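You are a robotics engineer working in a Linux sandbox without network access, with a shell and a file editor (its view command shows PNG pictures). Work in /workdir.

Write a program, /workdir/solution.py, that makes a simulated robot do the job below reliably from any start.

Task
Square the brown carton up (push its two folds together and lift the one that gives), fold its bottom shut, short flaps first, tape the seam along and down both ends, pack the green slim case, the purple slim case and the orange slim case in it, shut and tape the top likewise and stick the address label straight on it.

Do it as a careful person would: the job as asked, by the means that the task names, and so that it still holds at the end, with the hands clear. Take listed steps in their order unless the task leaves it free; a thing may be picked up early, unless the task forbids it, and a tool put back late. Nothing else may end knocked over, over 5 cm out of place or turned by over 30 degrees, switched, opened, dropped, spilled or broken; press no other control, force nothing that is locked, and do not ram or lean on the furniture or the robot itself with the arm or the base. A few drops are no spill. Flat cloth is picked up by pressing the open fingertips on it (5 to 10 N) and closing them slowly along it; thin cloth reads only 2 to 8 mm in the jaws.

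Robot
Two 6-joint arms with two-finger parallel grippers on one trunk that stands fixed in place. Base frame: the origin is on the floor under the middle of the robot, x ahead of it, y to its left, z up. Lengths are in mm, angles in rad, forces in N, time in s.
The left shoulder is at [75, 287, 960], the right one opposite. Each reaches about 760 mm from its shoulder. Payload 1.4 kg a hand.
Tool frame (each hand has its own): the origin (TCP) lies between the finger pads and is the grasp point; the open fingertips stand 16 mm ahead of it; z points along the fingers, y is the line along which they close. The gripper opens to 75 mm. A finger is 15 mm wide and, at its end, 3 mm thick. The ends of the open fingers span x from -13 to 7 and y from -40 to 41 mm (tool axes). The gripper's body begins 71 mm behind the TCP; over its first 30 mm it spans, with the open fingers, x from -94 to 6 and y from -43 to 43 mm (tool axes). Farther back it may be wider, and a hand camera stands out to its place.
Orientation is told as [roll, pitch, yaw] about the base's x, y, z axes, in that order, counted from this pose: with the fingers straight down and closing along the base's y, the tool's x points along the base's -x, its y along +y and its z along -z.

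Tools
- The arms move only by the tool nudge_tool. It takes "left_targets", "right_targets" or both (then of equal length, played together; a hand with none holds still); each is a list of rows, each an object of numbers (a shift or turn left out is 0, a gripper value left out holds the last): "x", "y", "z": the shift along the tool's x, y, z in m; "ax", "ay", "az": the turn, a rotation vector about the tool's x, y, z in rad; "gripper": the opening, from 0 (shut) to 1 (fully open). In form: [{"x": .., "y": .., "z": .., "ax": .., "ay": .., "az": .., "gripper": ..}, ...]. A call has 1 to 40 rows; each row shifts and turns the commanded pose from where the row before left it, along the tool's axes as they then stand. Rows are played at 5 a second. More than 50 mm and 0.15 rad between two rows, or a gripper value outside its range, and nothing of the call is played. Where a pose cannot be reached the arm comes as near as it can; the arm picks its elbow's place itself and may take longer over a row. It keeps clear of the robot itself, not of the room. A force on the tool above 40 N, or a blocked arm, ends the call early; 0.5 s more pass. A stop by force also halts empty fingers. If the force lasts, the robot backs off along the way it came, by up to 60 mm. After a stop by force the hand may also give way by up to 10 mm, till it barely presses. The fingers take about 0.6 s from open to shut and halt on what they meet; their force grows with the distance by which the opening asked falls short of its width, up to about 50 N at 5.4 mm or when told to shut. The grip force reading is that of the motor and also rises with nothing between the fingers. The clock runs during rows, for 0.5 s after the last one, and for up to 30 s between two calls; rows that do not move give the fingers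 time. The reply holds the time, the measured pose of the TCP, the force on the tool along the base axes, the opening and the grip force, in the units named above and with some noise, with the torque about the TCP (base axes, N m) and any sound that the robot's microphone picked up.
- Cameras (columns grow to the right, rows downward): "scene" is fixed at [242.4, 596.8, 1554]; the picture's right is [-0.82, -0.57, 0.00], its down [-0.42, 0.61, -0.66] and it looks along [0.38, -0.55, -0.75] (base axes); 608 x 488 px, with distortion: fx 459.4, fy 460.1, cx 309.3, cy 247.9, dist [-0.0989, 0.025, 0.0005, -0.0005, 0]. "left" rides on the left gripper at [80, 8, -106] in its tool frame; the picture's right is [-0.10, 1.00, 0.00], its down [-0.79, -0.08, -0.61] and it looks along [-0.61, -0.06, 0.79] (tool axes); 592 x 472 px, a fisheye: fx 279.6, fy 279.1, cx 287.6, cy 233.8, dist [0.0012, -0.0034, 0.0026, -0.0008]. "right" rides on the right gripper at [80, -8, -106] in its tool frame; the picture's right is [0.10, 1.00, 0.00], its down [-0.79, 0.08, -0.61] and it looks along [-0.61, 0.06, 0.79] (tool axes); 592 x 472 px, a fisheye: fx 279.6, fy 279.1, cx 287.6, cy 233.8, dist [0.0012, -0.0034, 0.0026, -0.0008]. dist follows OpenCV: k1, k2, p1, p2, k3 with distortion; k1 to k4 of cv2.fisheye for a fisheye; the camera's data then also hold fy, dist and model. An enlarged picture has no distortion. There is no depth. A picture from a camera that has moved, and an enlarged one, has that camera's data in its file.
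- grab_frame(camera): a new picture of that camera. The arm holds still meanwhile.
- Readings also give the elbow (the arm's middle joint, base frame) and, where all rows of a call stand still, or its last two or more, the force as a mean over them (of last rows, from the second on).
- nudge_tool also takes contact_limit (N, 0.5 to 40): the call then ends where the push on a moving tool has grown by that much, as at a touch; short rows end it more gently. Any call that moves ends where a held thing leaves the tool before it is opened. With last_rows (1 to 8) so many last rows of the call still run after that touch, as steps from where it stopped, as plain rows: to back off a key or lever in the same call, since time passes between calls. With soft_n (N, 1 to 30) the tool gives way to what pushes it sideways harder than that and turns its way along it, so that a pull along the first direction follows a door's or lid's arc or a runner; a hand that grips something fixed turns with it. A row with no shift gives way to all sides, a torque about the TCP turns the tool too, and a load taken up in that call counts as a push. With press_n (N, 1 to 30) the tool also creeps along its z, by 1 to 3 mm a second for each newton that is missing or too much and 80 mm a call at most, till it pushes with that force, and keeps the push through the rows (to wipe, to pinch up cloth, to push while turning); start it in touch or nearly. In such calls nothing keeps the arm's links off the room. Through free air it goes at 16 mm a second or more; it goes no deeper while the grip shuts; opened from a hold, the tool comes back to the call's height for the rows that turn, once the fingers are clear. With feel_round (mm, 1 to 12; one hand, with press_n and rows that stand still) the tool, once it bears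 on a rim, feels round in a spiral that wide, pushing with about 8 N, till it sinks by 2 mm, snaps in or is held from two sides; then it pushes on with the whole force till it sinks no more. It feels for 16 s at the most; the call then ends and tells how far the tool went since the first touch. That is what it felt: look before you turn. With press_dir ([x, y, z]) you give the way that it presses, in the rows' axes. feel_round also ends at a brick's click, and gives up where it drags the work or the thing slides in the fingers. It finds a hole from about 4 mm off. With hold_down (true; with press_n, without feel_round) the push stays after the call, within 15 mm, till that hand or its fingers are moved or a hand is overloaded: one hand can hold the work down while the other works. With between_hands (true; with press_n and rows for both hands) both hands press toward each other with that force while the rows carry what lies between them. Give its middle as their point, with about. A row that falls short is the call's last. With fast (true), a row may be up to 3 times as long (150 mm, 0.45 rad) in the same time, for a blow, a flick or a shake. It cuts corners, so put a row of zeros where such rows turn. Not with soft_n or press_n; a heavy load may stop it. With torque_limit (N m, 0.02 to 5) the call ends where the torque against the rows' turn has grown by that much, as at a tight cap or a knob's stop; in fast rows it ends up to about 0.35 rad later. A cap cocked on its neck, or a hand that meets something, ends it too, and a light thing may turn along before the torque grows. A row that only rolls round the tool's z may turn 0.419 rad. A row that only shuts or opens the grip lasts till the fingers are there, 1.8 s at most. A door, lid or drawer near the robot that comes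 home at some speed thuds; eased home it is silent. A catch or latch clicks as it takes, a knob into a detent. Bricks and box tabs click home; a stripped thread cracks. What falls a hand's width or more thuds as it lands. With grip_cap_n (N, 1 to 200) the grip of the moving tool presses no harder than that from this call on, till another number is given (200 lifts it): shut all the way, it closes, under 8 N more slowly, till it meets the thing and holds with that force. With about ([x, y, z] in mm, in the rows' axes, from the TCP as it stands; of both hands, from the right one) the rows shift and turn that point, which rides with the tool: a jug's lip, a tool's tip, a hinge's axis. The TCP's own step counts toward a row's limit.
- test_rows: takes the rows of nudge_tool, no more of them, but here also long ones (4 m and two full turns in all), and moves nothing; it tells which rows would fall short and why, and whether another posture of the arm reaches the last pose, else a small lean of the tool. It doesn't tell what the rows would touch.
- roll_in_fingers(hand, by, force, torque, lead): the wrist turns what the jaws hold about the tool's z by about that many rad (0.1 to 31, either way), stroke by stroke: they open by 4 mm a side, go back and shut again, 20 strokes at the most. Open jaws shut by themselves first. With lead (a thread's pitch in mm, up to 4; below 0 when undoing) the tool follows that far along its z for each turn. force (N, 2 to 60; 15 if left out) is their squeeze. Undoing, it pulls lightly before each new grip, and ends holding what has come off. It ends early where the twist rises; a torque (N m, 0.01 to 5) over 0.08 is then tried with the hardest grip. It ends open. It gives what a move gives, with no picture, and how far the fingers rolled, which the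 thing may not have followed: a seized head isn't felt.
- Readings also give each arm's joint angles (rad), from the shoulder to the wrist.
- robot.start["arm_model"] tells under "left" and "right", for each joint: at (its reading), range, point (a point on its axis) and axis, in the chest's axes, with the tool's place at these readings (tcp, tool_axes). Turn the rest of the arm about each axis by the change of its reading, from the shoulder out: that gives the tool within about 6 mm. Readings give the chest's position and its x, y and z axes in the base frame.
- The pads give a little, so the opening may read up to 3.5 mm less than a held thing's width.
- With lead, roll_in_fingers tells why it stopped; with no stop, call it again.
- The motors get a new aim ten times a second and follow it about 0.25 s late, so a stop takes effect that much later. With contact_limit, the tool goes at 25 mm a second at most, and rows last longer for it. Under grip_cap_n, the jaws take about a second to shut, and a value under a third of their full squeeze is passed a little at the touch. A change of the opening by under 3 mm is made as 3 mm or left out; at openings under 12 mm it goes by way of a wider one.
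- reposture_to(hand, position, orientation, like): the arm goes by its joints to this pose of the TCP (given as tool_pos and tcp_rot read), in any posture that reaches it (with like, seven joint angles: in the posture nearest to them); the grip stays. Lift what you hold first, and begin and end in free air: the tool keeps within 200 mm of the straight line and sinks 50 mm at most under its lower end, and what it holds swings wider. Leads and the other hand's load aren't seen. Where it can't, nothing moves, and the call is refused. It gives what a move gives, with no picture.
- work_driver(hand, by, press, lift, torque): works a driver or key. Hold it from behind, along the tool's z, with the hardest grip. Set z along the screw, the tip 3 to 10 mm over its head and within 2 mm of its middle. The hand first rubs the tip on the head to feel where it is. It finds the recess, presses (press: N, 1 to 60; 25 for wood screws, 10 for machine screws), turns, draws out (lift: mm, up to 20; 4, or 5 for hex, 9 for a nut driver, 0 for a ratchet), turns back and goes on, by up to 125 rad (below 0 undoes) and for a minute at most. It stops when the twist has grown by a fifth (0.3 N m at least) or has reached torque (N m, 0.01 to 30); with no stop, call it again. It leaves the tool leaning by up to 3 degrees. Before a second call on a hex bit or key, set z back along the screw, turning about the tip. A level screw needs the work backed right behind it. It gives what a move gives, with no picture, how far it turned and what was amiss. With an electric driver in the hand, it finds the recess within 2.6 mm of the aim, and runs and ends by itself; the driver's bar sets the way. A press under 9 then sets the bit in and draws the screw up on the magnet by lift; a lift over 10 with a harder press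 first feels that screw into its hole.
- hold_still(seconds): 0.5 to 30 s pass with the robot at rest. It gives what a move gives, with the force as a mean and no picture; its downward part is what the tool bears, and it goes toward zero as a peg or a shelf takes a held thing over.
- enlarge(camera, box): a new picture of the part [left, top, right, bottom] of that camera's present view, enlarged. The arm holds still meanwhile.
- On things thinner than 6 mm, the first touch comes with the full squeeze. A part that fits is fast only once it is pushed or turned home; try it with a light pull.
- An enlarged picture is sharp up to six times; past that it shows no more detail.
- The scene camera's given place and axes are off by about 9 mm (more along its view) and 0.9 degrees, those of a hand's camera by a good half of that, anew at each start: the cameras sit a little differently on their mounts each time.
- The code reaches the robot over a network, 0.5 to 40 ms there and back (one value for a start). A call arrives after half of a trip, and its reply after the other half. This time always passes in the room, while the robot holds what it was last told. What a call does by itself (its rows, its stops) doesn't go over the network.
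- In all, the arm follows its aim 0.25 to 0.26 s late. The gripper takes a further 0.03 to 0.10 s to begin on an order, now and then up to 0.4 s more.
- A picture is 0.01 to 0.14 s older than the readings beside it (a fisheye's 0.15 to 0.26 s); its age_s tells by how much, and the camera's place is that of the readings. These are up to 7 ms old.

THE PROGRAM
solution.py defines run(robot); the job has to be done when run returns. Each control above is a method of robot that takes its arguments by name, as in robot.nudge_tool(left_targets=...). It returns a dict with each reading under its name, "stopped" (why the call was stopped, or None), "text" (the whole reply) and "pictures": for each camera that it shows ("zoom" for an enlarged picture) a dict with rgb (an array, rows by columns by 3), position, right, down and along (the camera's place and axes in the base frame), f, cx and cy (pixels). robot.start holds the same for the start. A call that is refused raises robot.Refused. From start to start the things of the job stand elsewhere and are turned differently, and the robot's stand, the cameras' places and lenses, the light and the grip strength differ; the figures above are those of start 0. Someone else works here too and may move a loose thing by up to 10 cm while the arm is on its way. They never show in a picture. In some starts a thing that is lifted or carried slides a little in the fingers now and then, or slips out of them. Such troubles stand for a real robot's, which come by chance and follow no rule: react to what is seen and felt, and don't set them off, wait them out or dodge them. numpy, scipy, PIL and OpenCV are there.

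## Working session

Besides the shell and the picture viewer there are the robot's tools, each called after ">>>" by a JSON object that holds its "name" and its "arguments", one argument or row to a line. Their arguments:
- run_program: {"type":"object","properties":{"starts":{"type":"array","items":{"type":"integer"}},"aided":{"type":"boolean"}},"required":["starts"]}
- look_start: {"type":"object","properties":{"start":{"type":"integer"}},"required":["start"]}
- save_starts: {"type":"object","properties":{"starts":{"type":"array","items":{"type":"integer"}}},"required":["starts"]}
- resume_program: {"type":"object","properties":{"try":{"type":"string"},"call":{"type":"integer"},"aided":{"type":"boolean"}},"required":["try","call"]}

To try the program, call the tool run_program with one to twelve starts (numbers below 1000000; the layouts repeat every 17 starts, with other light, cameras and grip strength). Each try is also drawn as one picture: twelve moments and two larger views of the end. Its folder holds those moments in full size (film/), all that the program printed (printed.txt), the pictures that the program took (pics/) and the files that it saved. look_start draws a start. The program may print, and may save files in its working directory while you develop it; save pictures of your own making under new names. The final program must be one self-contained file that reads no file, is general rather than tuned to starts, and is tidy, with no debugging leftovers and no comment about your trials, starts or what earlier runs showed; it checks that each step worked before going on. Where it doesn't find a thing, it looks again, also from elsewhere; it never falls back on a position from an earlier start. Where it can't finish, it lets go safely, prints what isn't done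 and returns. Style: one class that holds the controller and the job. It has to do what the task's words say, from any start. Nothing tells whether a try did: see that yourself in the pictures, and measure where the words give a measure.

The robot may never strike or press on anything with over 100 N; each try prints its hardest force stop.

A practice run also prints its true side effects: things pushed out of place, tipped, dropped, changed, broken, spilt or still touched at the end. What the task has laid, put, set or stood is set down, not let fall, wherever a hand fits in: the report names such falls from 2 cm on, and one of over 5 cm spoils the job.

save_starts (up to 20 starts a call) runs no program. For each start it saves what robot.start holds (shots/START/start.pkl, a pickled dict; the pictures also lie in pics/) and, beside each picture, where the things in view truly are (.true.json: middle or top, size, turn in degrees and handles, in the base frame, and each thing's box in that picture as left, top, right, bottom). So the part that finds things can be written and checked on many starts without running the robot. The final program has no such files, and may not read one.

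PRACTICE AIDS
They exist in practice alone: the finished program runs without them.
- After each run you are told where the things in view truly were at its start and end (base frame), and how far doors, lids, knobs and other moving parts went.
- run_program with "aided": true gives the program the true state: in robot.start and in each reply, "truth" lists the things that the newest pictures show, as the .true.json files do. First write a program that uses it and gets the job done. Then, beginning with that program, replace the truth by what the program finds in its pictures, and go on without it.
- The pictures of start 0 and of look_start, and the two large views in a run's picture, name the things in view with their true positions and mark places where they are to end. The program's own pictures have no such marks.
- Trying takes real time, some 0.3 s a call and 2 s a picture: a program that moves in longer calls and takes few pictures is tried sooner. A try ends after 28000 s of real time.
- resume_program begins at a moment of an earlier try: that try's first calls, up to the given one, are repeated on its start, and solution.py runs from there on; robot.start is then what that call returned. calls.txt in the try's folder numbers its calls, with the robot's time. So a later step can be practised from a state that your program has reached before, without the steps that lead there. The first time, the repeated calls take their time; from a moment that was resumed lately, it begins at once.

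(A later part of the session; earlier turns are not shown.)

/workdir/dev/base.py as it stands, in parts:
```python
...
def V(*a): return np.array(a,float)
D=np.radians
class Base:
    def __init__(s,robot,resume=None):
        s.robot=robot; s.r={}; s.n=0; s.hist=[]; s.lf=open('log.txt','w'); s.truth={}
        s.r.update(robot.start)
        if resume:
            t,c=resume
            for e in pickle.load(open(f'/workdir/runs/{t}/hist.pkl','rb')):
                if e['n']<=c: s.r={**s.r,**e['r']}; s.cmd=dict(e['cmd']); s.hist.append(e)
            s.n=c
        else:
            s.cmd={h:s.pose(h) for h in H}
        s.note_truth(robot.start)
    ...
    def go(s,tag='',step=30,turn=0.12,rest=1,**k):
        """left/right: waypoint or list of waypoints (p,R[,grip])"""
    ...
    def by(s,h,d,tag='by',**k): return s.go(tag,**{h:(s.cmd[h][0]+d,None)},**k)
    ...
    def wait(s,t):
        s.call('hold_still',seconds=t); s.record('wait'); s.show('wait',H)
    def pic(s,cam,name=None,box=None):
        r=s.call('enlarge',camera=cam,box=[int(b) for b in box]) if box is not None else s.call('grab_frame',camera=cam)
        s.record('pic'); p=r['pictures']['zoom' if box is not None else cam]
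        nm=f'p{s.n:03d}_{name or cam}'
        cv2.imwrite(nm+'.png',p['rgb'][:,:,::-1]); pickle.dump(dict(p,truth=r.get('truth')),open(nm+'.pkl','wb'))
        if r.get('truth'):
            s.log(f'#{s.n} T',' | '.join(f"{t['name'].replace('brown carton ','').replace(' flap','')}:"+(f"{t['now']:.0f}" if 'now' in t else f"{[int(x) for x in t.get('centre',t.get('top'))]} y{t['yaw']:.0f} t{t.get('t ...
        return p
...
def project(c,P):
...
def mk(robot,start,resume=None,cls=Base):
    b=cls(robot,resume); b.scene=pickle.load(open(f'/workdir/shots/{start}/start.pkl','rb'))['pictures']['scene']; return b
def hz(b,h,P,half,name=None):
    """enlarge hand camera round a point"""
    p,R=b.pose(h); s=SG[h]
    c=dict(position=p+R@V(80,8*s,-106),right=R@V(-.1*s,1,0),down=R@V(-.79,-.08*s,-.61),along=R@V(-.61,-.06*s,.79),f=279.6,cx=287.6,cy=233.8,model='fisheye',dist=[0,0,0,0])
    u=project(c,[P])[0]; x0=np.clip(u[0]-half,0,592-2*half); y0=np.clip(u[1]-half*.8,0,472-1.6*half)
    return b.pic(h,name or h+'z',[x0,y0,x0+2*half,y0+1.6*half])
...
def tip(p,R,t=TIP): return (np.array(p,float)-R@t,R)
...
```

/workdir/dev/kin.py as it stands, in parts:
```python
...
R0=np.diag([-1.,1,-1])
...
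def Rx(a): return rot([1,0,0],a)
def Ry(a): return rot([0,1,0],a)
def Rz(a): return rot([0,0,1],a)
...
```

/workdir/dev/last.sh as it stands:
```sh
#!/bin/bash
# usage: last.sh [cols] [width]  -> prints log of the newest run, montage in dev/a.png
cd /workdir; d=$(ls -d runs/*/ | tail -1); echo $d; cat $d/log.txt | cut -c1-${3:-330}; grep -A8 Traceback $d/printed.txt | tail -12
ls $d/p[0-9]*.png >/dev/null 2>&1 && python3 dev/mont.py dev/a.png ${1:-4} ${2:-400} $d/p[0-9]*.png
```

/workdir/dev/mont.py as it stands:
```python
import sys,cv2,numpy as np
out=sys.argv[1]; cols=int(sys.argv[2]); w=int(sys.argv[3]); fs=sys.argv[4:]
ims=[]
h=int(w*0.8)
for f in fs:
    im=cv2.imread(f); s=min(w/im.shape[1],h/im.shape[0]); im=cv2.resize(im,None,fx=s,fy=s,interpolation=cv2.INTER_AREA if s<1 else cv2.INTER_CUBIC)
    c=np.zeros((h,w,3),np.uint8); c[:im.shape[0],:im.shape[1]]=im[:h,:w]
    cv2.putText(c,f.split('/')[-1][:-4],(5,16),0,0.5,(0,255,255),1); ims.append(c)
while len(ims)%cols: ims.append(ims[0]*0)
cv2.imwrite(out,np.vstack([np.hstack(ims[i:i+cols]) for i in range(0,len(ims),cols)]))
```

>>> {"name": "resume_program", "arguments": {
  "try": "015_start4",
  "call": 39,
  "aided": true
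}}

```text
start 4: the program ran to its end; ended at 45 s after 14 calls; force stops 0; side effects: parcel right is still touched; parcel left is still touched; picture: runs/016_start4/film.png
truly, at the start (base frame, mm): brown carton middle [435.0, 235.0, 742.0], turned -90.0 degrees; green slim case middle [317.0, -175.0, 759.0], turned -90.0 degrees; brown carton inside top [390.0, 235.0, 828.0], turned -90.0 degrees; purple slim case middle [401.0, -175.0, 759.0], turned -90.0 degrees; orange slim case middle [485.0, -175.0, 759.0], turned -90.0 degrees; address label middle [605.0, -180.0, 815.0], turned -90.0 degrees; brown carton right bottom flap middle [345.0, 40.0, 745.0], turned to -0.0 degrees (shut 90.0, open 0.0); brown carton back bottom flap middle [341.0, 65.0, 752.0], turned to 0.0 degrees (shut 90.0, open 0.0); brown carton back wall middle [435.0, 65.0, 752.0], turned to 178.0 degrees (shut 90.0, open 0.0); brown carton front bottom flap middle [341.0, 235.0, 742.0], turned to 0.0 degrees (shut 90.0, open 0.0); brown carton left bottom flap middle [345.0, 260.0, 749.0], turned to 0.0 degrees (shut 90.0, open 0.0); brown carton back top flap middle [529.0, 65.0, 752.0], turned to 0.0 degrees (shut 90.0, open 0.0); brown carton left wall middle [435.0, 260.0, 749.0], turned to 2.0 degrees (shut 90.0, open 0.0); label feeder middle [631.0, -180.0, 777.0], turned -90.0 degrees; brown carton front top flap middle [529.0, 235.0, 742.0], turned to 0.0 degrees (shut 90.0, open 0.0); brown carton left top flap middle [525.0, 260.0, 749.0], turned to 0.0 degrees (shut 90.0, open 0.0)
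truly, at the end (base frame, mm): brown carton middle [434.0, 254.0, 790.0], turned -90.0 degrees; green slim case middle [317.0, -175.0, 759.0], turned -90.0 degrees; purple slim case middle [401.0, -175.0, 759.0], turned -90.0 degrees; orange slim case middle [485.0, -175.0, 759.0], turned -90.0 degrees; address label middle [605.0, -180.0, 815.0], turned -90.0 degrees; brown carton right wall middle [435.0, 129.0, 919.0], turned to 48.1 degrees (shut 90.0, open 0.0); brown carton left wall middle [435.0, 332.0, 827.0], turned to 48.1 degrees (shut 90.0, open 0.0); brown carton right bottom flap middle [345.0, 129.0, 919.0], turned to -0.0 degrees (shut 90.0, open 0.0); brown carton right top flap middle [525.0, 128.0, 918.0], turned to -0.0 degrees (shut 90.0, open 0.0); brown carton back wall middle [436.0, 206.0, 956.0], turned to 131.9 degrees (shut 90.0, open 0.0); brown carton left top flap middle [525.0, 331.0, 826.0], turned to 0.0 degrees (shut 90.0, open 0.0); brown carton left bottom flap middle [345.0, 332.0, 828.0], turned to 0.0 degrees (shut 90.0, open 0.0); brown carton back bottom flap middle [342.0, 207.0, 956.0], turned to 0.0 degrees (shut 90.0, open 0.0); red tape gun middle [469.0, 484.0, 769.0], turned 10.0 degrees; brown carton front top flap middle [528.0, 254.0, 789.0], turned to 0.0 degrees (shut 90.0, open 0.0); brown carton front bottom flap middle [341.0, 255.0, 791.0], turned to 0.0 degrees (shut 90.0, open 0.0)
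truly, parts that move: brown carton right bottom flap turns from 90 (shut) to 0 (open) degrees: -0 at the start, -0 to -0 on the way, -0 at the end; brown carton back bottom flap turns from 90 (shut) to 0 (open) degrees: 0 at the start, 0 to 0 on the way, 0 at the end; brown carton back wall turns from 90 (shut) to 0 (open) degrees: 178 at the start, 92.7 to 178 on the way, 131.9 at the end; brown carton front bottom flap turns from 90 (shut) to 0 (open) degrees: 0 at the start, 0 to 0 on the way, 0 at the end; brown carton left bottom flap turns from 90 (shut) to 0 (open) degrees: 0 at the start, 0 to 0 on the way, 0 at the end; brown carton back top flap turns from 90 (shut) to 0 (open) degrees: 0 at the start, 0 to 0 on the way, 0 at the end; brown carton left wall turns from 90 (shut) to 0 (open) degrees: 2 at the start, 2 to 87.3 on the way, 48.1 at the end; brown carton front top flap turns from 90 (shut) to 0 (open) degrees: 0 at the start, 0 to 0 on the way, 0 at the end
```

```bash
cd /workdir; dev/last.sh 4 400
```

```text
runs/016_start4/
r 158.45845204850443 16.339792455486947
#40 t=34.6 a20 l p[435.4 359.  757.8] e[14.7 60.7 -8.9] r[12.1 -5.9 -0.6] F[-4.1 12.2  3.5] g0.0/38.3
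#40 t=34.6 a20 r p[425.9 -34.  796.4] e[  5.5 -51.2 -34. ] r[-12.7   1.8  -4.4] F[  4.  -11.2   1.3] g0.0/38.6
#41 T brown carton:[434, 245, 742] y-90 t0 | left wall:12
#42 t=36.2 a30 l p[435.8 360.8 757.6] e[ 9.1 35.9  1. ] r[ 6.6 -3.4  0.1] F[-1.5  7.8  3.4] g0.0/38.3
#42 t=36.2 a30 r p[420.6 -35.7 799.1] e[ -1.1 -36.8 -40. ] r[-10.5   2.7  -3.4] F[ 6.4 -8.7 -1.4] g0.0/38.4
#43 T brown carton:[432, 245, 742] y-91 t0 | left wall:13
#44 t=38.0 a45 l p[435.9 363.7 757.2] e[ 6.1 24.9  4.9] r[ 4.3 -2.5  0.1] F[0.8 6.  4.4] g0.0/38.0
#44 t=38.0 a45 r p[429.8 -14.5 845.8] e[  7.2 -26.8 -13.4] r[-2.8  3.2 -3.2] F[  2.6 -10.6   1.7] g0.0/38.8
#45 T brown carton:[435, 246, 742] y-90 t0 | left wall:33
#46 t=39.8 a60 l p[435.9 364.1 757.1] e[ 5.1 20.6  6.2] r[ 3.4 -2.1  0. ] F[-3.7  4.5  3.7] g0.0/38.8
#46 t=39.8 a60 r p[430.3  25.7 889.8] e[  7.2 -16.1   9.8] r[ 2.2  1.1 -0.7] F[-0.2 -9.1  4.2] g0.0/38.4
#47 T brown carton:[435, 246, 742] y-90 t0 | left wall:55
#48 t=41.6 a75 l p[435.9 364.1 757.2] e[ 5.1 20.6  6.3] r[ 3.4 -2.1  0. ] F[-4.2  4.1  4.4] g0.0/38.1
#48 t=41.6 a75 r p[429.9  68.5 913. ] e[ 7.3 -8.1 25.1] r[ 3.6 -1.2  0.3] F[-2.8 -5.9  4.3] g0.0/38.3
#49 T brown carton:[435, 245, 743] y-90 t0 | left wall:72
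#50 t=43.5 a90 l p[435.9 364.  757.2] e[ 5.1 20.5  6.3] r[ 3.4 -2.   0. ] F[-3.6  3.4  4.5] g0.0/38.8
#50 t=43.5 a90 r p[429.4 111.9 922.9] e[ 7.1 -1.6 37.5] r[ 4.7 -2.7  0.9] F[-4.2 -5.4  5.7] g0.0/38.7
#51 T brown carton:[435, 245, 743] y-90 t1 | left wall:87
#52 t=45.1 a100 l p[435.9 364.  757.3] e[ 5.1 20.5  6.4] r[ 3.4 -2.   0.1] F[-2.9  4.   5.9] g0.0/38.5
#52 t=45.1 a100 r p[424.3 130.2 886. ] e[ 2.  -7.9  8.1] r[ 0.7 -0.5 -0. ] F[-5.7 -6.4  0.8] g0.0/38.7
#53 T brown carton:[434, 254, 790] y-90 t25 | left wall:48
```

View /workdir/dev/a.png

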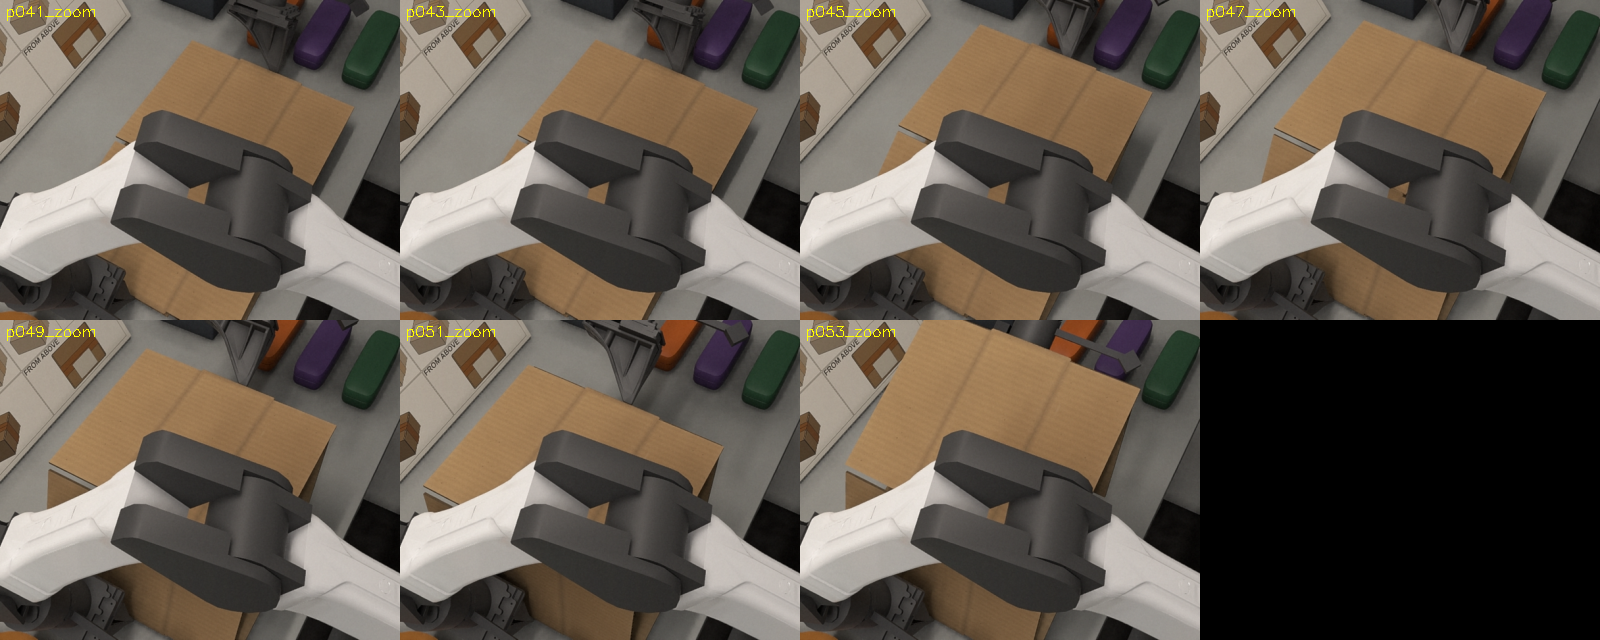

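```bash
cd /workdir; cat > solution.py <<'E'
import sys; sys.path.insert(0,'/workdir/dev')
from base import *
def run(robot):
    b=mk(robot,4,('016_start4',51)); b.keep=lambda n:'left wall' in n or n=='brown carton'
    b.wait(5)
    b.pic('left'); b.pic('right')
    B=V(430,130,744); r=158
    for a in (80,70,60,50,40,30):
        u=V(0,-np.cos(D(a)),np.sin(D(a))); n=V(0,np.sin(D(a)),np.cos(D(a)))
        Rr=Rx(D(32+min(a-14,30)))@R0
        b.go(f'a{a}',right=tip(B+r*u,Rr),step=10,turn=.05,rest=2)
        b.pic('right')
    b.by('right',V(0,-40,30))
    b.pic('right')
    b.by('left',V(0,30,30))
    b.wait(20)
    b.pic('right')
E
```

```text
(no output)
```

>>> {"name": "resume_program", "arguments": {
  "try": "016_start4",
  "call": 51,
  "aided": true
}}

```text
start 4: the program ran to its end; ended at 82 s after 20 calls; force stops 0; side effects: none; picture: runs/017_start4/film.png
truly, at the start (base frame, mm): brown carton middle [435.0, 235.0, 742.0], turned -90.0 degrees; green slim case middle [317.0, -175.0, 759.0], turned -90.0 degrees; brown carton inside top [390.0, 235.0, 828.0], turned -90.0 degrees; purple slim case middle [401.0, -175.0, 759.0], turned -90.0 degrees; orange slim case middle [485.0, -175.0, 759.0], turned -90.0 degrees; address label middle [605.0, -180.0, 815.0], turned -90.0 degrees; brown carton right bottom flap middle [345.0, 40.0, 745.0], turned to -0.0 degrees (shut 90.0, open 0.0); brown carton back bottom flap middle [341.0, 65.0, 752.0], turned to 0.0 degrees (shut 90.0, open 0.0); brown carton back wall middle [435.0, 65.0, 752.0], turned to 178.0 degrees (shut 90.0, open 0.0); brown carton front bottom flap middle [341.0, 235.0, 742.0], turned to 0.0 degrees (shut 90.0, open 0.0); brown carton left bottom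 flap middle [345.0, 260.0, 749.0], turned to 0.0 degrees (shut 90.0, open 0.0); brown carton back top flap middle [529.0, 65.0, 752.0], turned to 0.0 degrees (shut 90.0, open 0.0); brown carton left wall middle [435.0, 260.0, 749.0], turned to 2.0 degrees (shut 90.0, open 0.0); label feeder middle [631.0, -180.0, 777.0], turned -90.0 degrees; brown carton front top flap middle [529.0, 235.0, 742.0], turned to 0.0 degrees (shut 90.0, open 0.0); brown carton left top flap middle [525.0, 260.0, 749.0], turned to 0.0 degrees (shut 90.0, open 0.0)
truly, at the end (base frame, mm): brown carton middle [435.0, 232.0, 742.0], turned -90.0 degrees; green slim case middle [317.0, -175.0, 759.0], turned -90.0 degrees; brown carton inside top [390.0, 231.0, 829.0], turned -90.0 degrees; purple slim case middle [401.0, -175.0, 759.0], turned -90.0 degrees; orange slim case middle [485.0, -175.0, 759.0], turned -90.0 degrees; address label middle [605.0, -180.0, 815.0], turned -90.0 degrees; brown carton left wall middle [434.0, 271.0, 791.0], turned to 32.5 degrees (shut 90.0, open 0.0); brown carton right wall middle [436.0, 49.0, 788.0], turned to 32.5 degrees (shut 90.0, open 0.0); red tape gun middle [469.0, 484.0, 769.0], turned 10.0 degrees; brown carton left bottom flap middle [344.0, 271.0, 791.0], turned to 0.0 degrees (shut 90.0, open 0.0); brown carton left top flap middle [524.0, 272.0, 791.0], turned to 0.0 degrees (shut 90.0, open 0.0); brown carton right bottom flap middle [346.0, 49.0, 788.0], turned to -0.0 degrees (shut 90.0, open 0.0); brown carton back wall middle [436.0, 88.0, 837.0], turned to 147.5 degrees (shut 90.0, open 0.0); brown carton right top flap middle [526.0, 50.0, 788.0], turned to -0.0 degrees (shut 90.0, open 0.0); brown carton back bottom flap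 middle [342.0, 88.0, 837.0], turned to 0.0 degrees (shut 90.0, open 0.0); brown carton front bottom flap middle [341.0, 231.0, 742.0], turned to -0.0 degrees (shut 90.0, open 0.0)
truly, parts that move: brown carton right bottom flap turns from 90 (shut) to 0 (open) degrees: -0 at the start, -0 to -0 on the way, -0 at the end; brown carton back bottom flap turns from 90 (shut) to 0 (open) degrees: 0 at the start, 0 to 0 on the way, 0 at the end; brown carton back wall turns from 90 (shut) to 0 (open) degrees: 178 at the start, 92.1 to 178 on the way, 147.5 at the end; brown carton front bottom flap turns from 90 (shut) to 0 (open) degrees: 0 at the start, 0 to 0 on the way, -0 at the end; brown carton left bottom flap turns from 90 (shut) to 0 (open) degrees: 0 at the start, 0 to 0 on the way, 0 at the end; brown carton back top flap turns from 90 (shut) to 0 (open) degrees: 0 at the start, 0 to 0 on the way, 0 at the end; brown carton left wall turns from 90 (shut) to 0 (open) degrees: 2 at the start, 2 to 87.9 on the way, 32.5 at the end; brown carton front top flap turns from 90 (shut) to 0 (open) degrees: 0 at the start, 0 to 0 on the way, 0 at the end
```

```bash
cd /workdir; dev/last.sh 5 320
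```

```text
runs/017_start4/
#52 t=49.0 wait l p[436.1 364.  757.3] e[ 5.3 20.5  6.4] r[ 3.4 -2.   0. ] F[-3.8  3.4  4.7] g0.0/38.0
#52 t=49.0 wait r p[429.5 112.5 921.9] e[ 7.2 -1.  36.5] r[ 4.5 -2.7  0.8] F[-3.1 -4.   5.7] g0.0/38.7
#53 T brown carton:[435, 245, 743] y-90 t1 | left wall:88
#54 T brown carton:[435, 245, 743] y-90 t1 | left wall:88
#55 t=50.9 a80 r p[427.8  91.3 901.1] e[ 0.8  2.9 -6. ] r[-0.6  0.3 -0.4] F[ 4.4  2.6 -1.3] g0.0/38.9
#56 T brown carton:[435, 245, 757] y-90 t7 | left wall:69
#57 t=52.5 a70 r p[429.4  62.7 882.2] e[  2.4   0.9 -17.8] r[-1.9  0.8 -1. ] F[ 5.8  3.2 -2.5] g0.0/38.3
#58 T brown carton:[435, 245, 751] y-90 t5 | left wall:59
#59 t=54.2 a60 r p[429.1  38.1 869.8] e[  2.1   1.2 -18.5] r[-2.1  1.1 -1. ] F[ 6.3  2.6 -3.1] g0.0/38.7
#60 T brown carton:[436, 234, 744] y-90 t1 | left wall:57
#61 t=55.8 a50 r p[429.7  15.4 859.8] e[  2.7   1.1 -12.7] r[-1.8  0.7 -0.8] F[ 5.5  1.9 -2.4] g0.0/39.1
#62 T brown carton:[436, 233, 742] y-90 t0 | left wall:50
#63 t=57.4 a40 r p[426.8  -0.6 851.5] e[-0.2  4.  -2.5] r[0.5 0.3 0.4] F[ 2.1  1.1 -1.4] g0.0/38.3
#64 T brown carton:[436, 233, 742] y-90 t0 | left wall:44
#65 t=59.2 a30 r p[422.4 -18.3 832.9] e[-4.6  0.4 -0.8] r[0.9 0.8 0.2] F[-3.3 -1.1 -0.9] g0.0/38.8
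#66 T brown carton:[436, 233, 742] y-90 t0 | left wall:35
#67 t=60.5 by r p[424.9 -58.4 851.7] e[ -2.1   0.3 -12. ] r[-0.7  1.1 -0.5] F[ 1.3 -0.2 -1. ] g0.0/39.2
#68 T brown carton:[436, 233, 742] y-90 t0 | left wall:33
#69 t=61.7 by l p[433.  373.1 781.2] e[ 2.2 -0.4  0.3] r[ 0.3 -0.3  0.4] F[-4.2 -2.5  0.1] g0.0/38.6
#70 t=82.2 wait l p[433.1 373.8 781.5] e[2.3 0.3 0.6] r[ 0.3 -0.3  0.4] F[-2.7 -2.3 -0.7] g0.0/39.0
#70 t=82.2 wait r p[425.2 -58.5 853.9] e[-1.8  0.2 -9.8] r[-0.7  1.1 -0.4] F[ 1.8  0.6 -1.8] g0.0/39.3
#71 T brown carton:[435, 232, 742] y-90 t0 | left wall:32
```

View /workdir/dev/a.png

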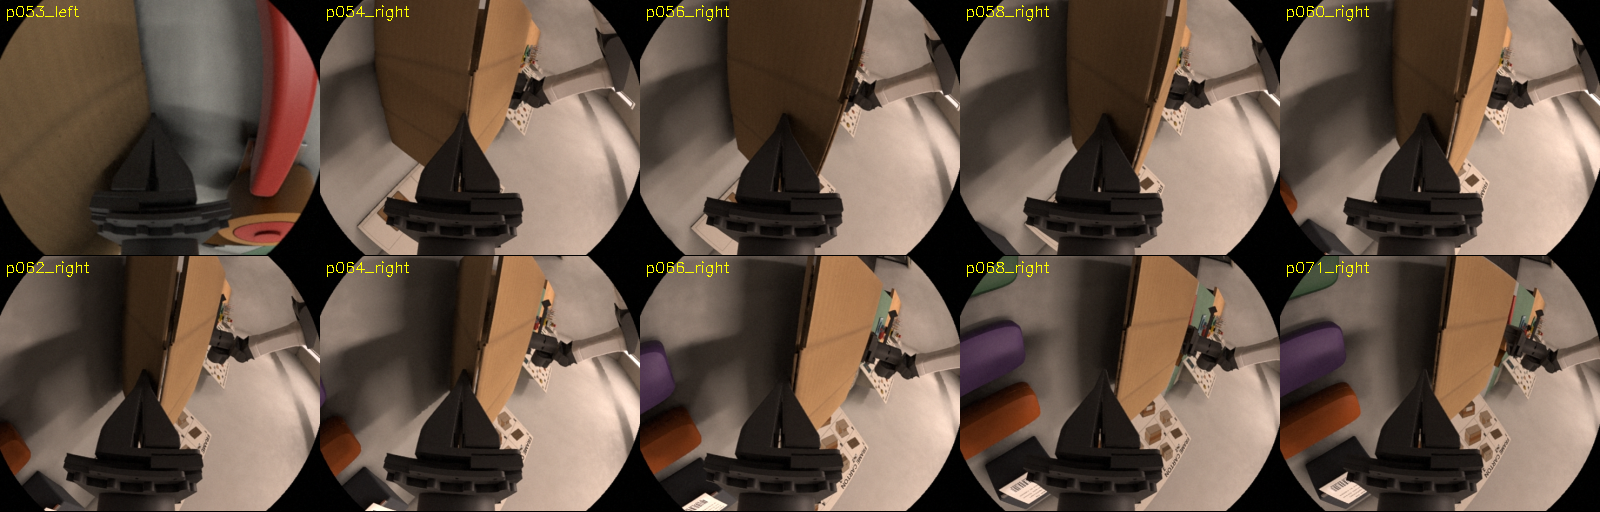

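```bash
cd /workdir
ls runs; for d in runs/00[3-7]*; do echo $d; ls $d | grep png | tr '\n' ' '; echo; done; python3 - <<'E'
import json
for s in (0,1,2):
  d=json.load(open(f'/workdir/shots/{s}/pics/000_scene.true.json'))
  for t in (d if isinstance(d,list) else d.get('things',d)):
    if 'gun' in t['name'] or 'tape' in t['name']: print(t)
E
```

```text
002_start1
003_start0
004_start0
005_start4
006_start4
007_start4
008_start4
009_start4
010_start4
011_start4
012_start4
013_start4
014_start4
015_start4
016_start4
017_start4
runs/003_start0
film.png 
runs/004_start0
film.png 
runs/005_start4
film.png p002_g1.png p003_left.png p005_g2.png p006_left.png p008_g3.png p010_g4.png p012_g5.png p014_g6.png p016_left.png p018_left.png 
runs/006_start4
film.png p001_gun.png p002_gunhead.png p004_left.png p007_left.png p009_left.png p010_gunup.png p012_h0.png p013_hh0.png p015_h1.png p016_hh1.png p018_h2.png p019_hh2.png p021_h3.png p022_hh3.png 
runs/007_start4
film.png p003_left.png p004_right.png p005_zoom.png p007_zoom.png p009_zoom.png p011_zoom.png p013_zoom.png p015_zoom.png 
```

```bash
cd /workdir; cat runs/006_start4/log.txt | cut -c1-260; python3 dev/mont.py dev/a.png 4 450 runs/006_start4/p001* runs/006_start4/p002*.png runs/006_start4/p004*.png runs/006_start4/p009*.png runs/006_start4/p010*.png runs/006_start4/p013*.png runs/006_start4/p016*.png runs/006_start4/p022*.png 2>&1 | tail -1; ls runs/006_start4; python3 dev/mont.py dev/a.png 4 450 runs/006_start4/p0{01,02,04,09,10,13,16,22}*.png
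```

```text
#1 T brown carton:[435, 235, 742] y-90 t0 | inside:[390, 235, 828] y-90 tNone | right bottom:-0 | back bottom:0 | back wall:178 | front bottom:0 | left bottom:0 | back top:0 | left wall:2 | front top:0 | left top:0
#2 T brown carton:[435, 235, 742] y-90 t0 | inside:[390, 235, 828] y-90 tNone | right bottom:-0 | back bottom:0 | back wall:178 | front bottom:0 | left bottom:0 | back top:0 | left wall:2 | front top:0 | left top:0
#3 t=3.5  l p[373.1 447.3 903.3] e[-5.9 -4.7  3.3] r[-0.1  0.4  0.5] F[-4.  -1.4 -0.3] g75.1/0.1
#4 T brown carton:[435, 235, 742] y-90 t0 | inside:[390, 235, 828] y-90 tNone | red tape gun:[469, 484, 769] y10 t0 | left bottom:0 | left wall:2 | front bottom:0 | right bottom:-0 | left top:0 | back bottom:0 | front top:0 | back wall:178 | back top:0
#5 t=6.1  l p[383.7 453.  774.7] e[4.7 1.  9.7] r[ 0.5 -1.   0.3] F[-0.4  0.1  1.3] g75.1/0.0
#6 t=8.1 grip l p[384.6 452.9 774.4] e[5.6 0.9 9.4] r[ 0.4 -1.  -0.1] F[0.5 0.2 4.7] g21.8/53.9
#7 T brown carton:[435, 235, 742] y-90 t0 | inside:[390, 235, 828] y-90 tNone | red tape gun:[469, 483, 769] y10 t1 | left bottom:0 | left wall:2 | front bottom:0 | left top:0 | front top:0 | right bottom:-0 | back bottom:0 | back wall:178 | back top:0
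#8 t=10.5 by l p[364.4 442.4 862.6] e[-14.6  -9.6 -22.4] r[-2.6  4.6  0.2] F[ 0.4 -0.1 -7.1] g21.8/54.0
#9 T brown carton:[435, 235, 742] y-90 t0 | inside:[390, 235, 828] y-90 tNone | red tape gun:[447, 474, 847] y11 t6 | left bottom:0 | left wall:2 | front bottom:0 | left top:0 | right bottom:-0 | back bottom:0 | front top:0 | back wall:178 | back top:0
#10 T brown carton:[435, 235, 742] y-90 t0 | inside:[390, 235, 828] y-90 tNone | red tape gun:[447, 474, 847] y11 t6 | left bottom:0 | left wall:2 | front bottom:0 | left top:0 | right bottom:-0 | back bottom:0 | front top:0 | back wall:178 | back top:0
   !! margin left -0.2 [-0.19, 0.76, 1.01, 1.74, 1.18, -0.78]
#11 t=12.6  l p[386.  365.7 926.4] e[-14.   35.7 -23.6] r[ 9.8  0.  10.6] F[-7.1 -1.4 -4.9] g21.8/53.9
     >> left hand out of reach, approached as far as the arm can: row 7 (row 7: joint 4 at its end (1 is at the shoulder); short by 18.0 mm and 0.105 rad)
#12 T brown carton:[435, 235, 742] y-90 t0 | inside:[390, 235, 828] y-90 tNone | red tape gun:[472, 353, 905] y-19 t20 | left bottom:0 | left wall:2 | front bottom:0 | left top:0 | front top:0 | right bottom:-0 | back bottom:0 | back wall:178 | back top:0
#13 T brown carton:[435, 235, 742] y-90 t0 | inside:[390, 235, 828] y-90 tNone | red tape gun:[472, 353, 905] y-19 t20 | left bottom:0 | left wall:2 | front bottom:0 | left top:0 | front top:0 | right bottom:-0 | back bottom:0 | back wall:178 | back top:0
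   !! margin left -0.09 [-0.16, 0.67, 1.12, 1.62, 1.26, -0.72]
#14 t=15.9  l p[384.6 356.2 918.5] e[-15.4  26.2 -31.5] r[4.2 4.7 8.3] F[ 0.9  0.7 -3.3] g21.8/53.7
#15 T brown carton:[435, 235, 742] y-90 t0 | inside:[390, 235, 828] y-90 tNone | red tape gun:[474, 337, 925] y-21 t54 | left bottom:0 | left wall:2 | front bottom:0 | left top:0 | front top:0 | right bottom:-0 | back bottom:0 | back wall:178 | back top:0
#16 T brown carton:[435, 235, 742] y-90 t0 | inside:[390, 235, 828] y-90 tNone | red tape gun:[474, 337, 925] y-21 t54 | left bottom:0 | left wall:2 | front bottom:0 | left top:0 | front top:0 | right bottom:-0 | back bottom:0 | back wall:178 | back top:0
   !! margin left -0.0 [-0.46, 0.7, 1.37, 1.54, 0.59, -0.54]
#17 t=20.2  l p[380.9 360.1 918.9] e[-19.1  30.1 -31.1] r[10.4  3.3  9.1] F[-5.  -4.8 -4.3] g21.8/54.0
#18 T brown carton:[435, 235, 742] y-90 t0 | inside:[390, 235, 828] y-90 tNone | red tape gun:[460, 393, 894] y19 t47 | left bottom:0 | left wall:2 | front bottom:0 | left top:0 | front top:0 | right bottom:-0 | back bottom:0 | back wall:178 | back top:0
#19 T brown carton:[435, 235, 742] y-90 t0 | inside:[390, 235, 828] y-90 tNone | red tape gun:[460, 393, 894] y19 t47 | left bottom:0 | left wall:2 | front bottom:0 | left top:0 | front top:0 | right bottom:-0 | back bottom:0 | back wall:178 | back top:0
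   !! margin left -0.33 [0.19, 0.79, 1.1, 1.86, 2.39, 1.41]
#20 t=24.1  l p[390.4 348.7 917.8] e[ -9.6  18.7 -32.2] r[-13.2  -5.9   3.7] F[-6.1  1.5 -5.3] g21.8/53.6
     >> left hand out of reach, approached as far as the arm can: row 16 (row 16: joint 4 at its end (1 is at the shoulder); short by 1.0 mm and 0.07 rad)
#21 T brown carton:[435, 235, 742] y-90 t0 | inside:[390, 235, 828] y-90 tNone | red tape gun:[429, 420, 965] y51 t43 | left wall:2 | left bottom:0 | front bottom:0 | left top:0 | front top:0 | right bottom:-0 | back bottom:0 | back wall:178 | back top:0
#22 T brown carton:[435, 235, 742] y-90 t0 | inside:[390, 235, 828] y-90 tNone | red tape gun:[428, 420, 965] y51 t43 | left wall:2 | left bottom:0 | front bottom:0 | left top:0 | front top:0 | right bottom:-0 | back bottom:0 | back wall:178 | back top:0
#23 t=25.7 wait l p[389.3 349.8 919.3] e[-10.7  19.8 -30.7] r[-12.3  -6.    4.2] F[-6.7  2.2 -5.7] g21.8/54.4
#23 t=25.7 wait r p[ 313.5 -108.7  977.2] e[0.  0.1 0. ] r[ 0.  -0.   0.1] F[0.9 0.8 0. ] g75.1/0.1
AttributeError: 'NoneType' object has no attribute 'shape'
calls.txt
film
film.png
hist.pkl
log.txt
p001_gun.pkl
p001_gun.png
p002_gunhead.pkl
p002_gunhead.png
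p004_left.pkl
p004_left.png
p007_left.pkl
p007_left.png
p009_left.pkl
p009_left.png
p010_gunup.pkl
p010_gunup.png
p012_h0.pkl
p012_h0.png
p013_hh0.pkl
p013_hh0.png
p015_h1.pkl
p015_h1.png
p016_hh1.pkl
p016_hh1.png
p018_h2.pkl
p018_h2.png
p019_hh2.pkl
p019_hh2.png
p021_h3.pkl
p021_h3.png
p022_hh3.pkl
p022_hh3.png
pics
printed.txt
solution.py
```

View /workdir/dev/a.png

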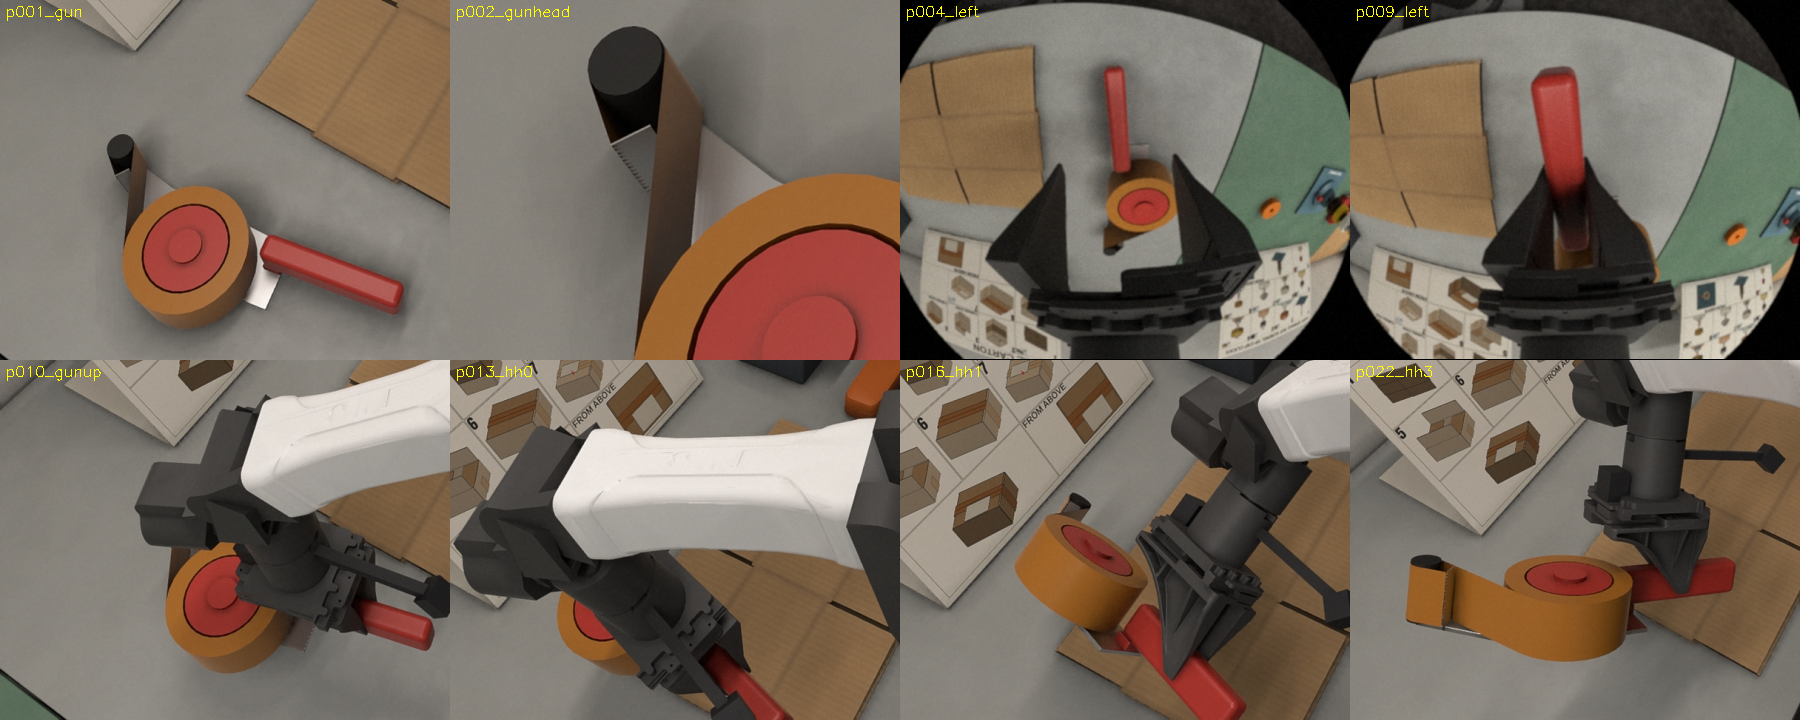

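```bash
cd /workdir; cat > solution.py <<'E'
import sys; sys.path.insert(0,'/workdir/dev')
from base import *
def run(robot):
    b=mk(robot,4); b.keep=lambda n:'gun' in n
    # camera straight above head: tool tilted so camera axis is vertical
    for nm,P in (('head',V(600,500,769)),('mid',V(500,490,769))):
        R=Ry(D(-38))@R0
        cam=P+V(0,0,260); p=cam-R@V(80,8,-106)
        b.go(left=(p,R)); hz(b,'left',P,100,nm)
    R=Ry(D(-38))@R0
    for nm,a in (('l',-35),('r',35)):
        R=Rx(D(a))@Ry(D(-38))@R0
        P=V(600,500,769); cam=P-Rx(D(a))@V(0,0,-230); p=cam-R@V(80,8,-106)
        b.go(left=(p,R)); hz(b,'left',P,80,nm)
E
```

```text
(no output)
```

>>> {"name": "run_program", "arguments": {
  "starts": [4],
  "aided": true
}}

```text
start 4: the program ran to its end; ended at 10 s after 8 calls; force stops 0; side effects: none; picture: runs/018_start4/film.png
truly, at the start (base frame, mm): brown carton middle [435.0, 235.0, 742.0], turned -90.0 degrees; green slim case middle [317.0, -175.0, 759.0], turned -90.0 degrees; brown carton inside top [390.0, 235.0, 828.0], turned -90.0 degrees; purple slim case middle [401.0, -175.0, 759.0], turned -90.0 degrees; orange slim case middle [485.0, -175.0, 759.0], turned -90.0 degrees; address label middle [605.0, -180.0, 815.0], turned -90.0 degrees; brown carton right bottom flap middle [345.0, 40.0, 745.0], turned to -0.0 degrees (shut 90.0, open 0.0); brown carton back bottom flap middle [341.0, 65.0, 752.0], turned to 0.0 degrees (shut 90.0, open 0.0); brown carton back wall middle [435.0, 65.0, 752.0], turned to 178.0 degrees (shut 90.0, open 0.0); brown carton front bottom flap middle [341.0, 235.0, 742.0], turned to 0.0 degrees (shut 90.0, open 0.0); brown carton left bottom flap middle [345.0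, 260.0, 749.0], turned to 0.0 degrees (shut 90.0, open 0.0); brown carton back top flap middle [529.0, 65.0, 752.0], turned to 0.0 degrees (shut 90.0, open 0.0); brown carton left wall middle [435.0, 260.0, 749.0], turned to 2.0 degrees (shut 90.0, open 0.0); label feeder middle [631.0, -180.0, 777.0], turned -90.0 degrees; brown carton front top flap middle [529.0, 235.0, 742.0], turned to 0.0 degrees (shut 90.0, open 0.0); brown carton left top flap middle [525.0, 260.0, 749.0], turned to 0.0 degrees (shut 90.0, open 0.0)
truly, at the end (base frame, mm): brown carton middle [435.0, 235.0, 742.0], turned -90.0 degrees; green slim case middle [317.0, -175.0, 759.0], turned -90.0 degrees; brown carton inside top [390.0, 235.0, 828.0], turned -90.0 degrees; purple slim case middle [401.0, -175.0, 759.0], turned -90.0 degrees; orange slim case middle [485.0, -175.0, 759.0], turned -90.0 degrees; address label middle [605.0, -180.0, 815.0], turned -90.0 degrees; brown carton left top flap middle [525.0, 260.0, 749.0], turned to 0.0 degrees (shut 90.0, open 0.0); brown carton front top flap middle [529.0, 235.0, 742.0], turned to 0.0 degrees (shut 90.0, open 0.0); brown carton left wall middle [435.0, 260.0, 749.0], turned to 2.0 degrees (shut 90.0, open 0.0); brown carton back top flap middle [529.0, 65.0, 752.0], turned to 0.0 degrees (shut 90.0, open 0.0); brown carton back wall middle [435.0, 65.0, 752.0], turned to 178.0 degrees (shut 90.0, open 0.0); brown carton left bottom flap middle [345.0, 260.0, 749.0], turned to 0.0 degrees (shut 90.0, open 0.0); brown carton front bottom flap middle [341.0, 235.0, 742.0], turned to 0.0 degrees (shut 90.0, open 0.0); brown carton right bottom flap middle [345.0, 40.0, 745.0], turned to -0.0 degrees (shut 90.0, open 0.0); brown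 carton back bottom flap middle [341.0, 65.0, 752.0], turned to 0.0 degrees (shut 90.0, open 0.0); leaflet middle [804.0, 150.0, 873.0], turned -90.0 degrees
truly, parts that move: brown carton right bottom flap turns from 90 (shut) to 0 (open) degrees: -0 at the start, -0 to -0 on the way, -0 at the end; brown carton back bottom flap turns from 90 (shut) to 0 (open) degrees: 0 at the start, 0 to 0 on the way, 0 at the end; brown carton back wall turns from 90 (shut) to 0 (open) degrees: 178 at the start, 178 to 178 on the way, 178 at the end; brown carton front bottom flap turns from 90 (shut) to 0 (open) degrees: 0 at the start, 0 to 0 on the way, 0 at the end; brown carton left bottom flap turns from 90 (shut) to 0 (open) degrees: 0 at the start, 0 to 0 on the way, 0 at the end; brown carton back top flap turns from 90 (shut) to 0 (open) degrees: 0 at the start, 0 to 0 on the way, 0 at the end; brown carton left wall turns from 90 (shut) to 0 (open) degrees: 2 at the start, 2 to 2 on the way, 2 at the end; brown carton front top flap turns from 90 (shut) to 0 (open) degrees: 0 at the start, 0 to 0 on the way, 0 at the end
```

```bash
cd /workdir; dev/last.sh 2 700
```

```text
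runs/018_start4/
   !! margin left -1.04 [-0.31, 1.15, 0.24, 1.11, 1.38, -0.25]
#1 t=3.6  l p[ 575.6  367.  1011.3] e[-152.7 -125.    16.6] r[ 0.5 10.8  0.6] F[-3.7  0.2 -0.6] g75.1/0.1
     >> left hand out of reach, approached as far as the arm can: row 15 (row 15: the arm can't take that pose from this posture; short by 25.0 mm and 0.017 rad)
#2 T red tape gun:[469, 484, 769] y10 t0
   !! margin left -0.81 [-0.32, 1.14, 0.24, 1.13, 1.38, -0.25]
#3 t=5.2  l p[ 475.   355.3 1018. ] e[-153.3 -126.7   23.3] r[-0.2 14.1  0.1] F[5.8 0.2 2.4] g75.1/0.0
#4 T red tape gun:[469, 484, 769] y10 t0
   !! margin left -1.77 [-0.58, 1.32, 0.24, 1.19, 0.77, -0.2]
#5 t=7.1  l p[546.8 462.6 960.7] e[-181.5 -143.1   26.8] r[ 7.3 12.   0. ] F[-3.2 -2.4  0.2] g75.1/0.2
     >> left hand out of reach, approached as far as the arm can: row 6 (row 6: joint 4 at its end (1 is at the shoulder); short by 29.0 mm and 0.105 rad)
#6 T red tape gun:[469, 484, 769] y10 t0
   !! margin left -1.57 [-0.54, 1.3, 0.24, 1.15, 0.88, -0.2]
#7 t=10.1  l p[534.6 232.8 928.1] e[-193.7 -148.4    3.4] r[ 4.4 12.1 -2. ] F[-6.1  3.9 -1.2] g75.1/0.0
#8 T 
```

View /workdir/dev/a.png

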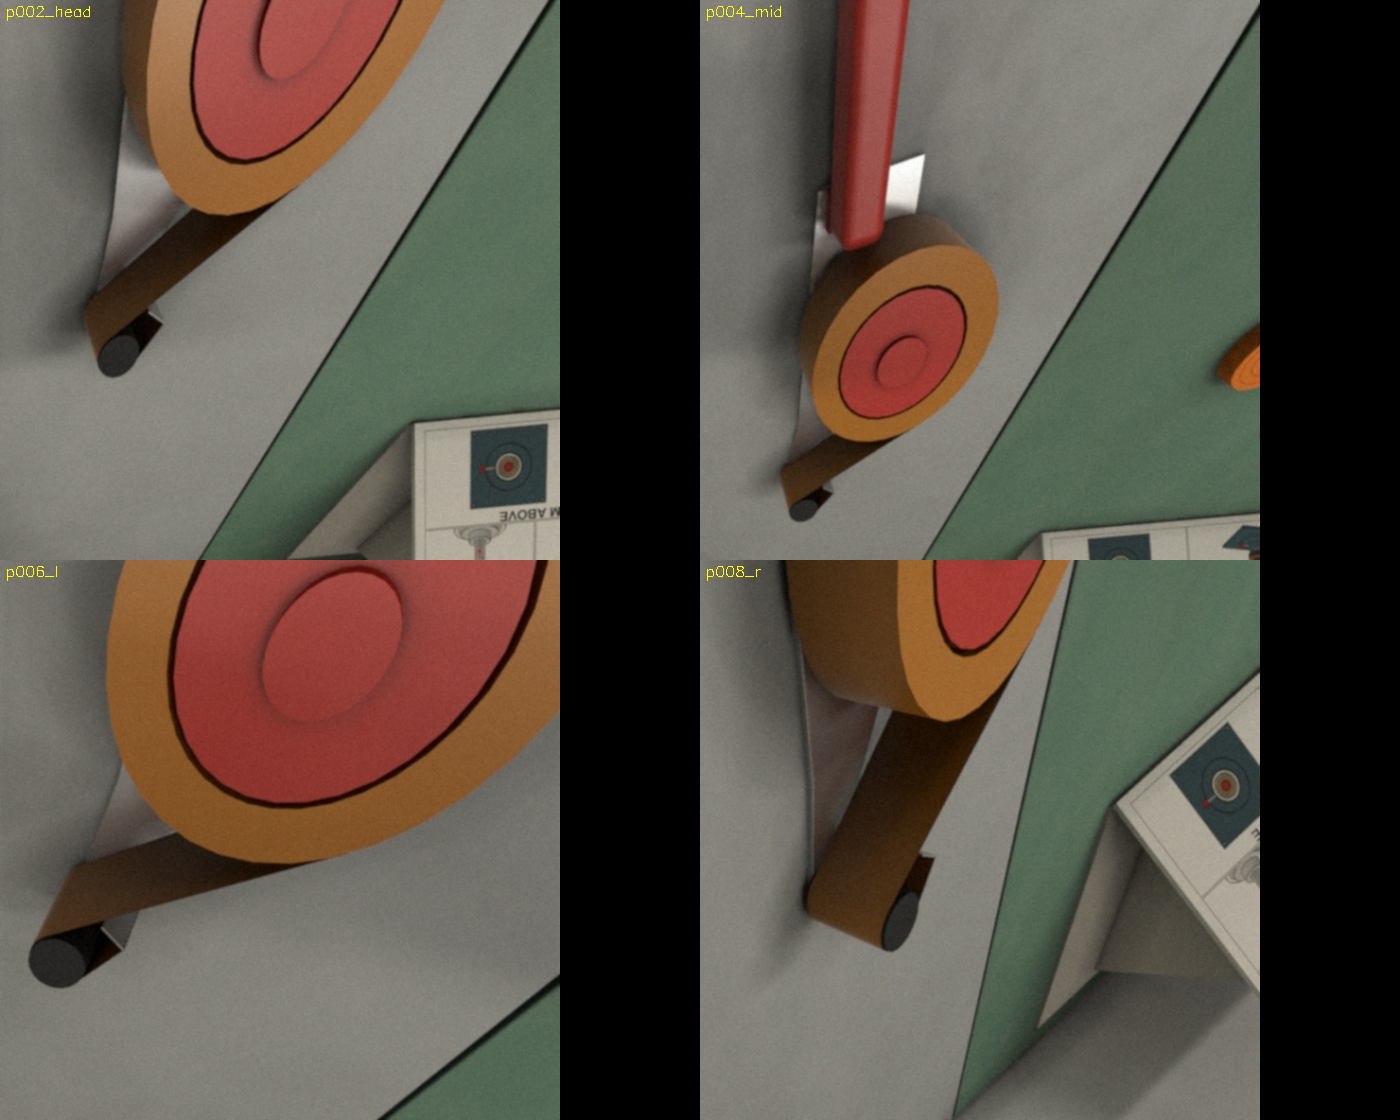

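```bash
cd /workdir; cat > dev/rect.py <<'E'
import sys; sys.path.insert(0,'/workdir/dev')
from base import *
def rect(c,o,ex,ey,w,h,s=2,grid=20):
    """view of plane o+u*ex+v*ey, u in w range, v in h range (v up)"""
    u=np.arange(w[0],w[1],1/s); v=np.arange(h[1],h[0],-1/s); U,Vv=np.meshgrid(u,v)
    P=np.asarray(o)+U[...,None]*ex+Vv[...,None]*ey
    m=project(c,P.reshape(-1,3)).reshape(*U.shape,2).astype(np.float32)
    im=cv2.remap(np.ascontiguousarray(c['rgb'][:,:,::-1]),m[...,0],m[...,1],cv2.INTER_CUBIC)
    if grid:
        g=im.copy()
        for a in range(int(np.ceil(w[0]/grid))*grid,int(w[1]),grid):
            x=int((a-w[0])*s); cv2.line(g,(x,0),(x,g.shape[0]),(255,255,0),1); cv2.putText(im,str(a),(x+1,10),0,.33,(0,255,255),1)
        for a in range(int(np.ceil(h[0]/grid))*grid,int(h[1]),grid):
            y=int((h[1]-a)*s); cv2.line(g,(0,y),(g.shape[1],y),(255,255,0),1); cv2.putText(im,str(a),(1,y-1),0,.33,(0,255,255),1)
        im=cv2.addWeighted(im,.75,g,.25,0)
    return im
def L(f):
    import glob; return pickle.load(open(glob.glob('/workdir/runs/'+f+'*.pkl')[0],'rb'))
E
python3 - <<'E'
import sys; sys.path.insert(0,'/workdir/dev')
from rect import *
R=Rz(D(10))
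ims=[rect(L(f),V(469,484,z),R[:,0],R[:,1],(-180,180),(-80,80),3) for f,z in (('006_start4/p001',793),('018_start4/p004',793),('018_start4/p006',793))]
cv2.imwrite('dev/a.png',np.vstack(ims))
E
```

```text
(no output)
```

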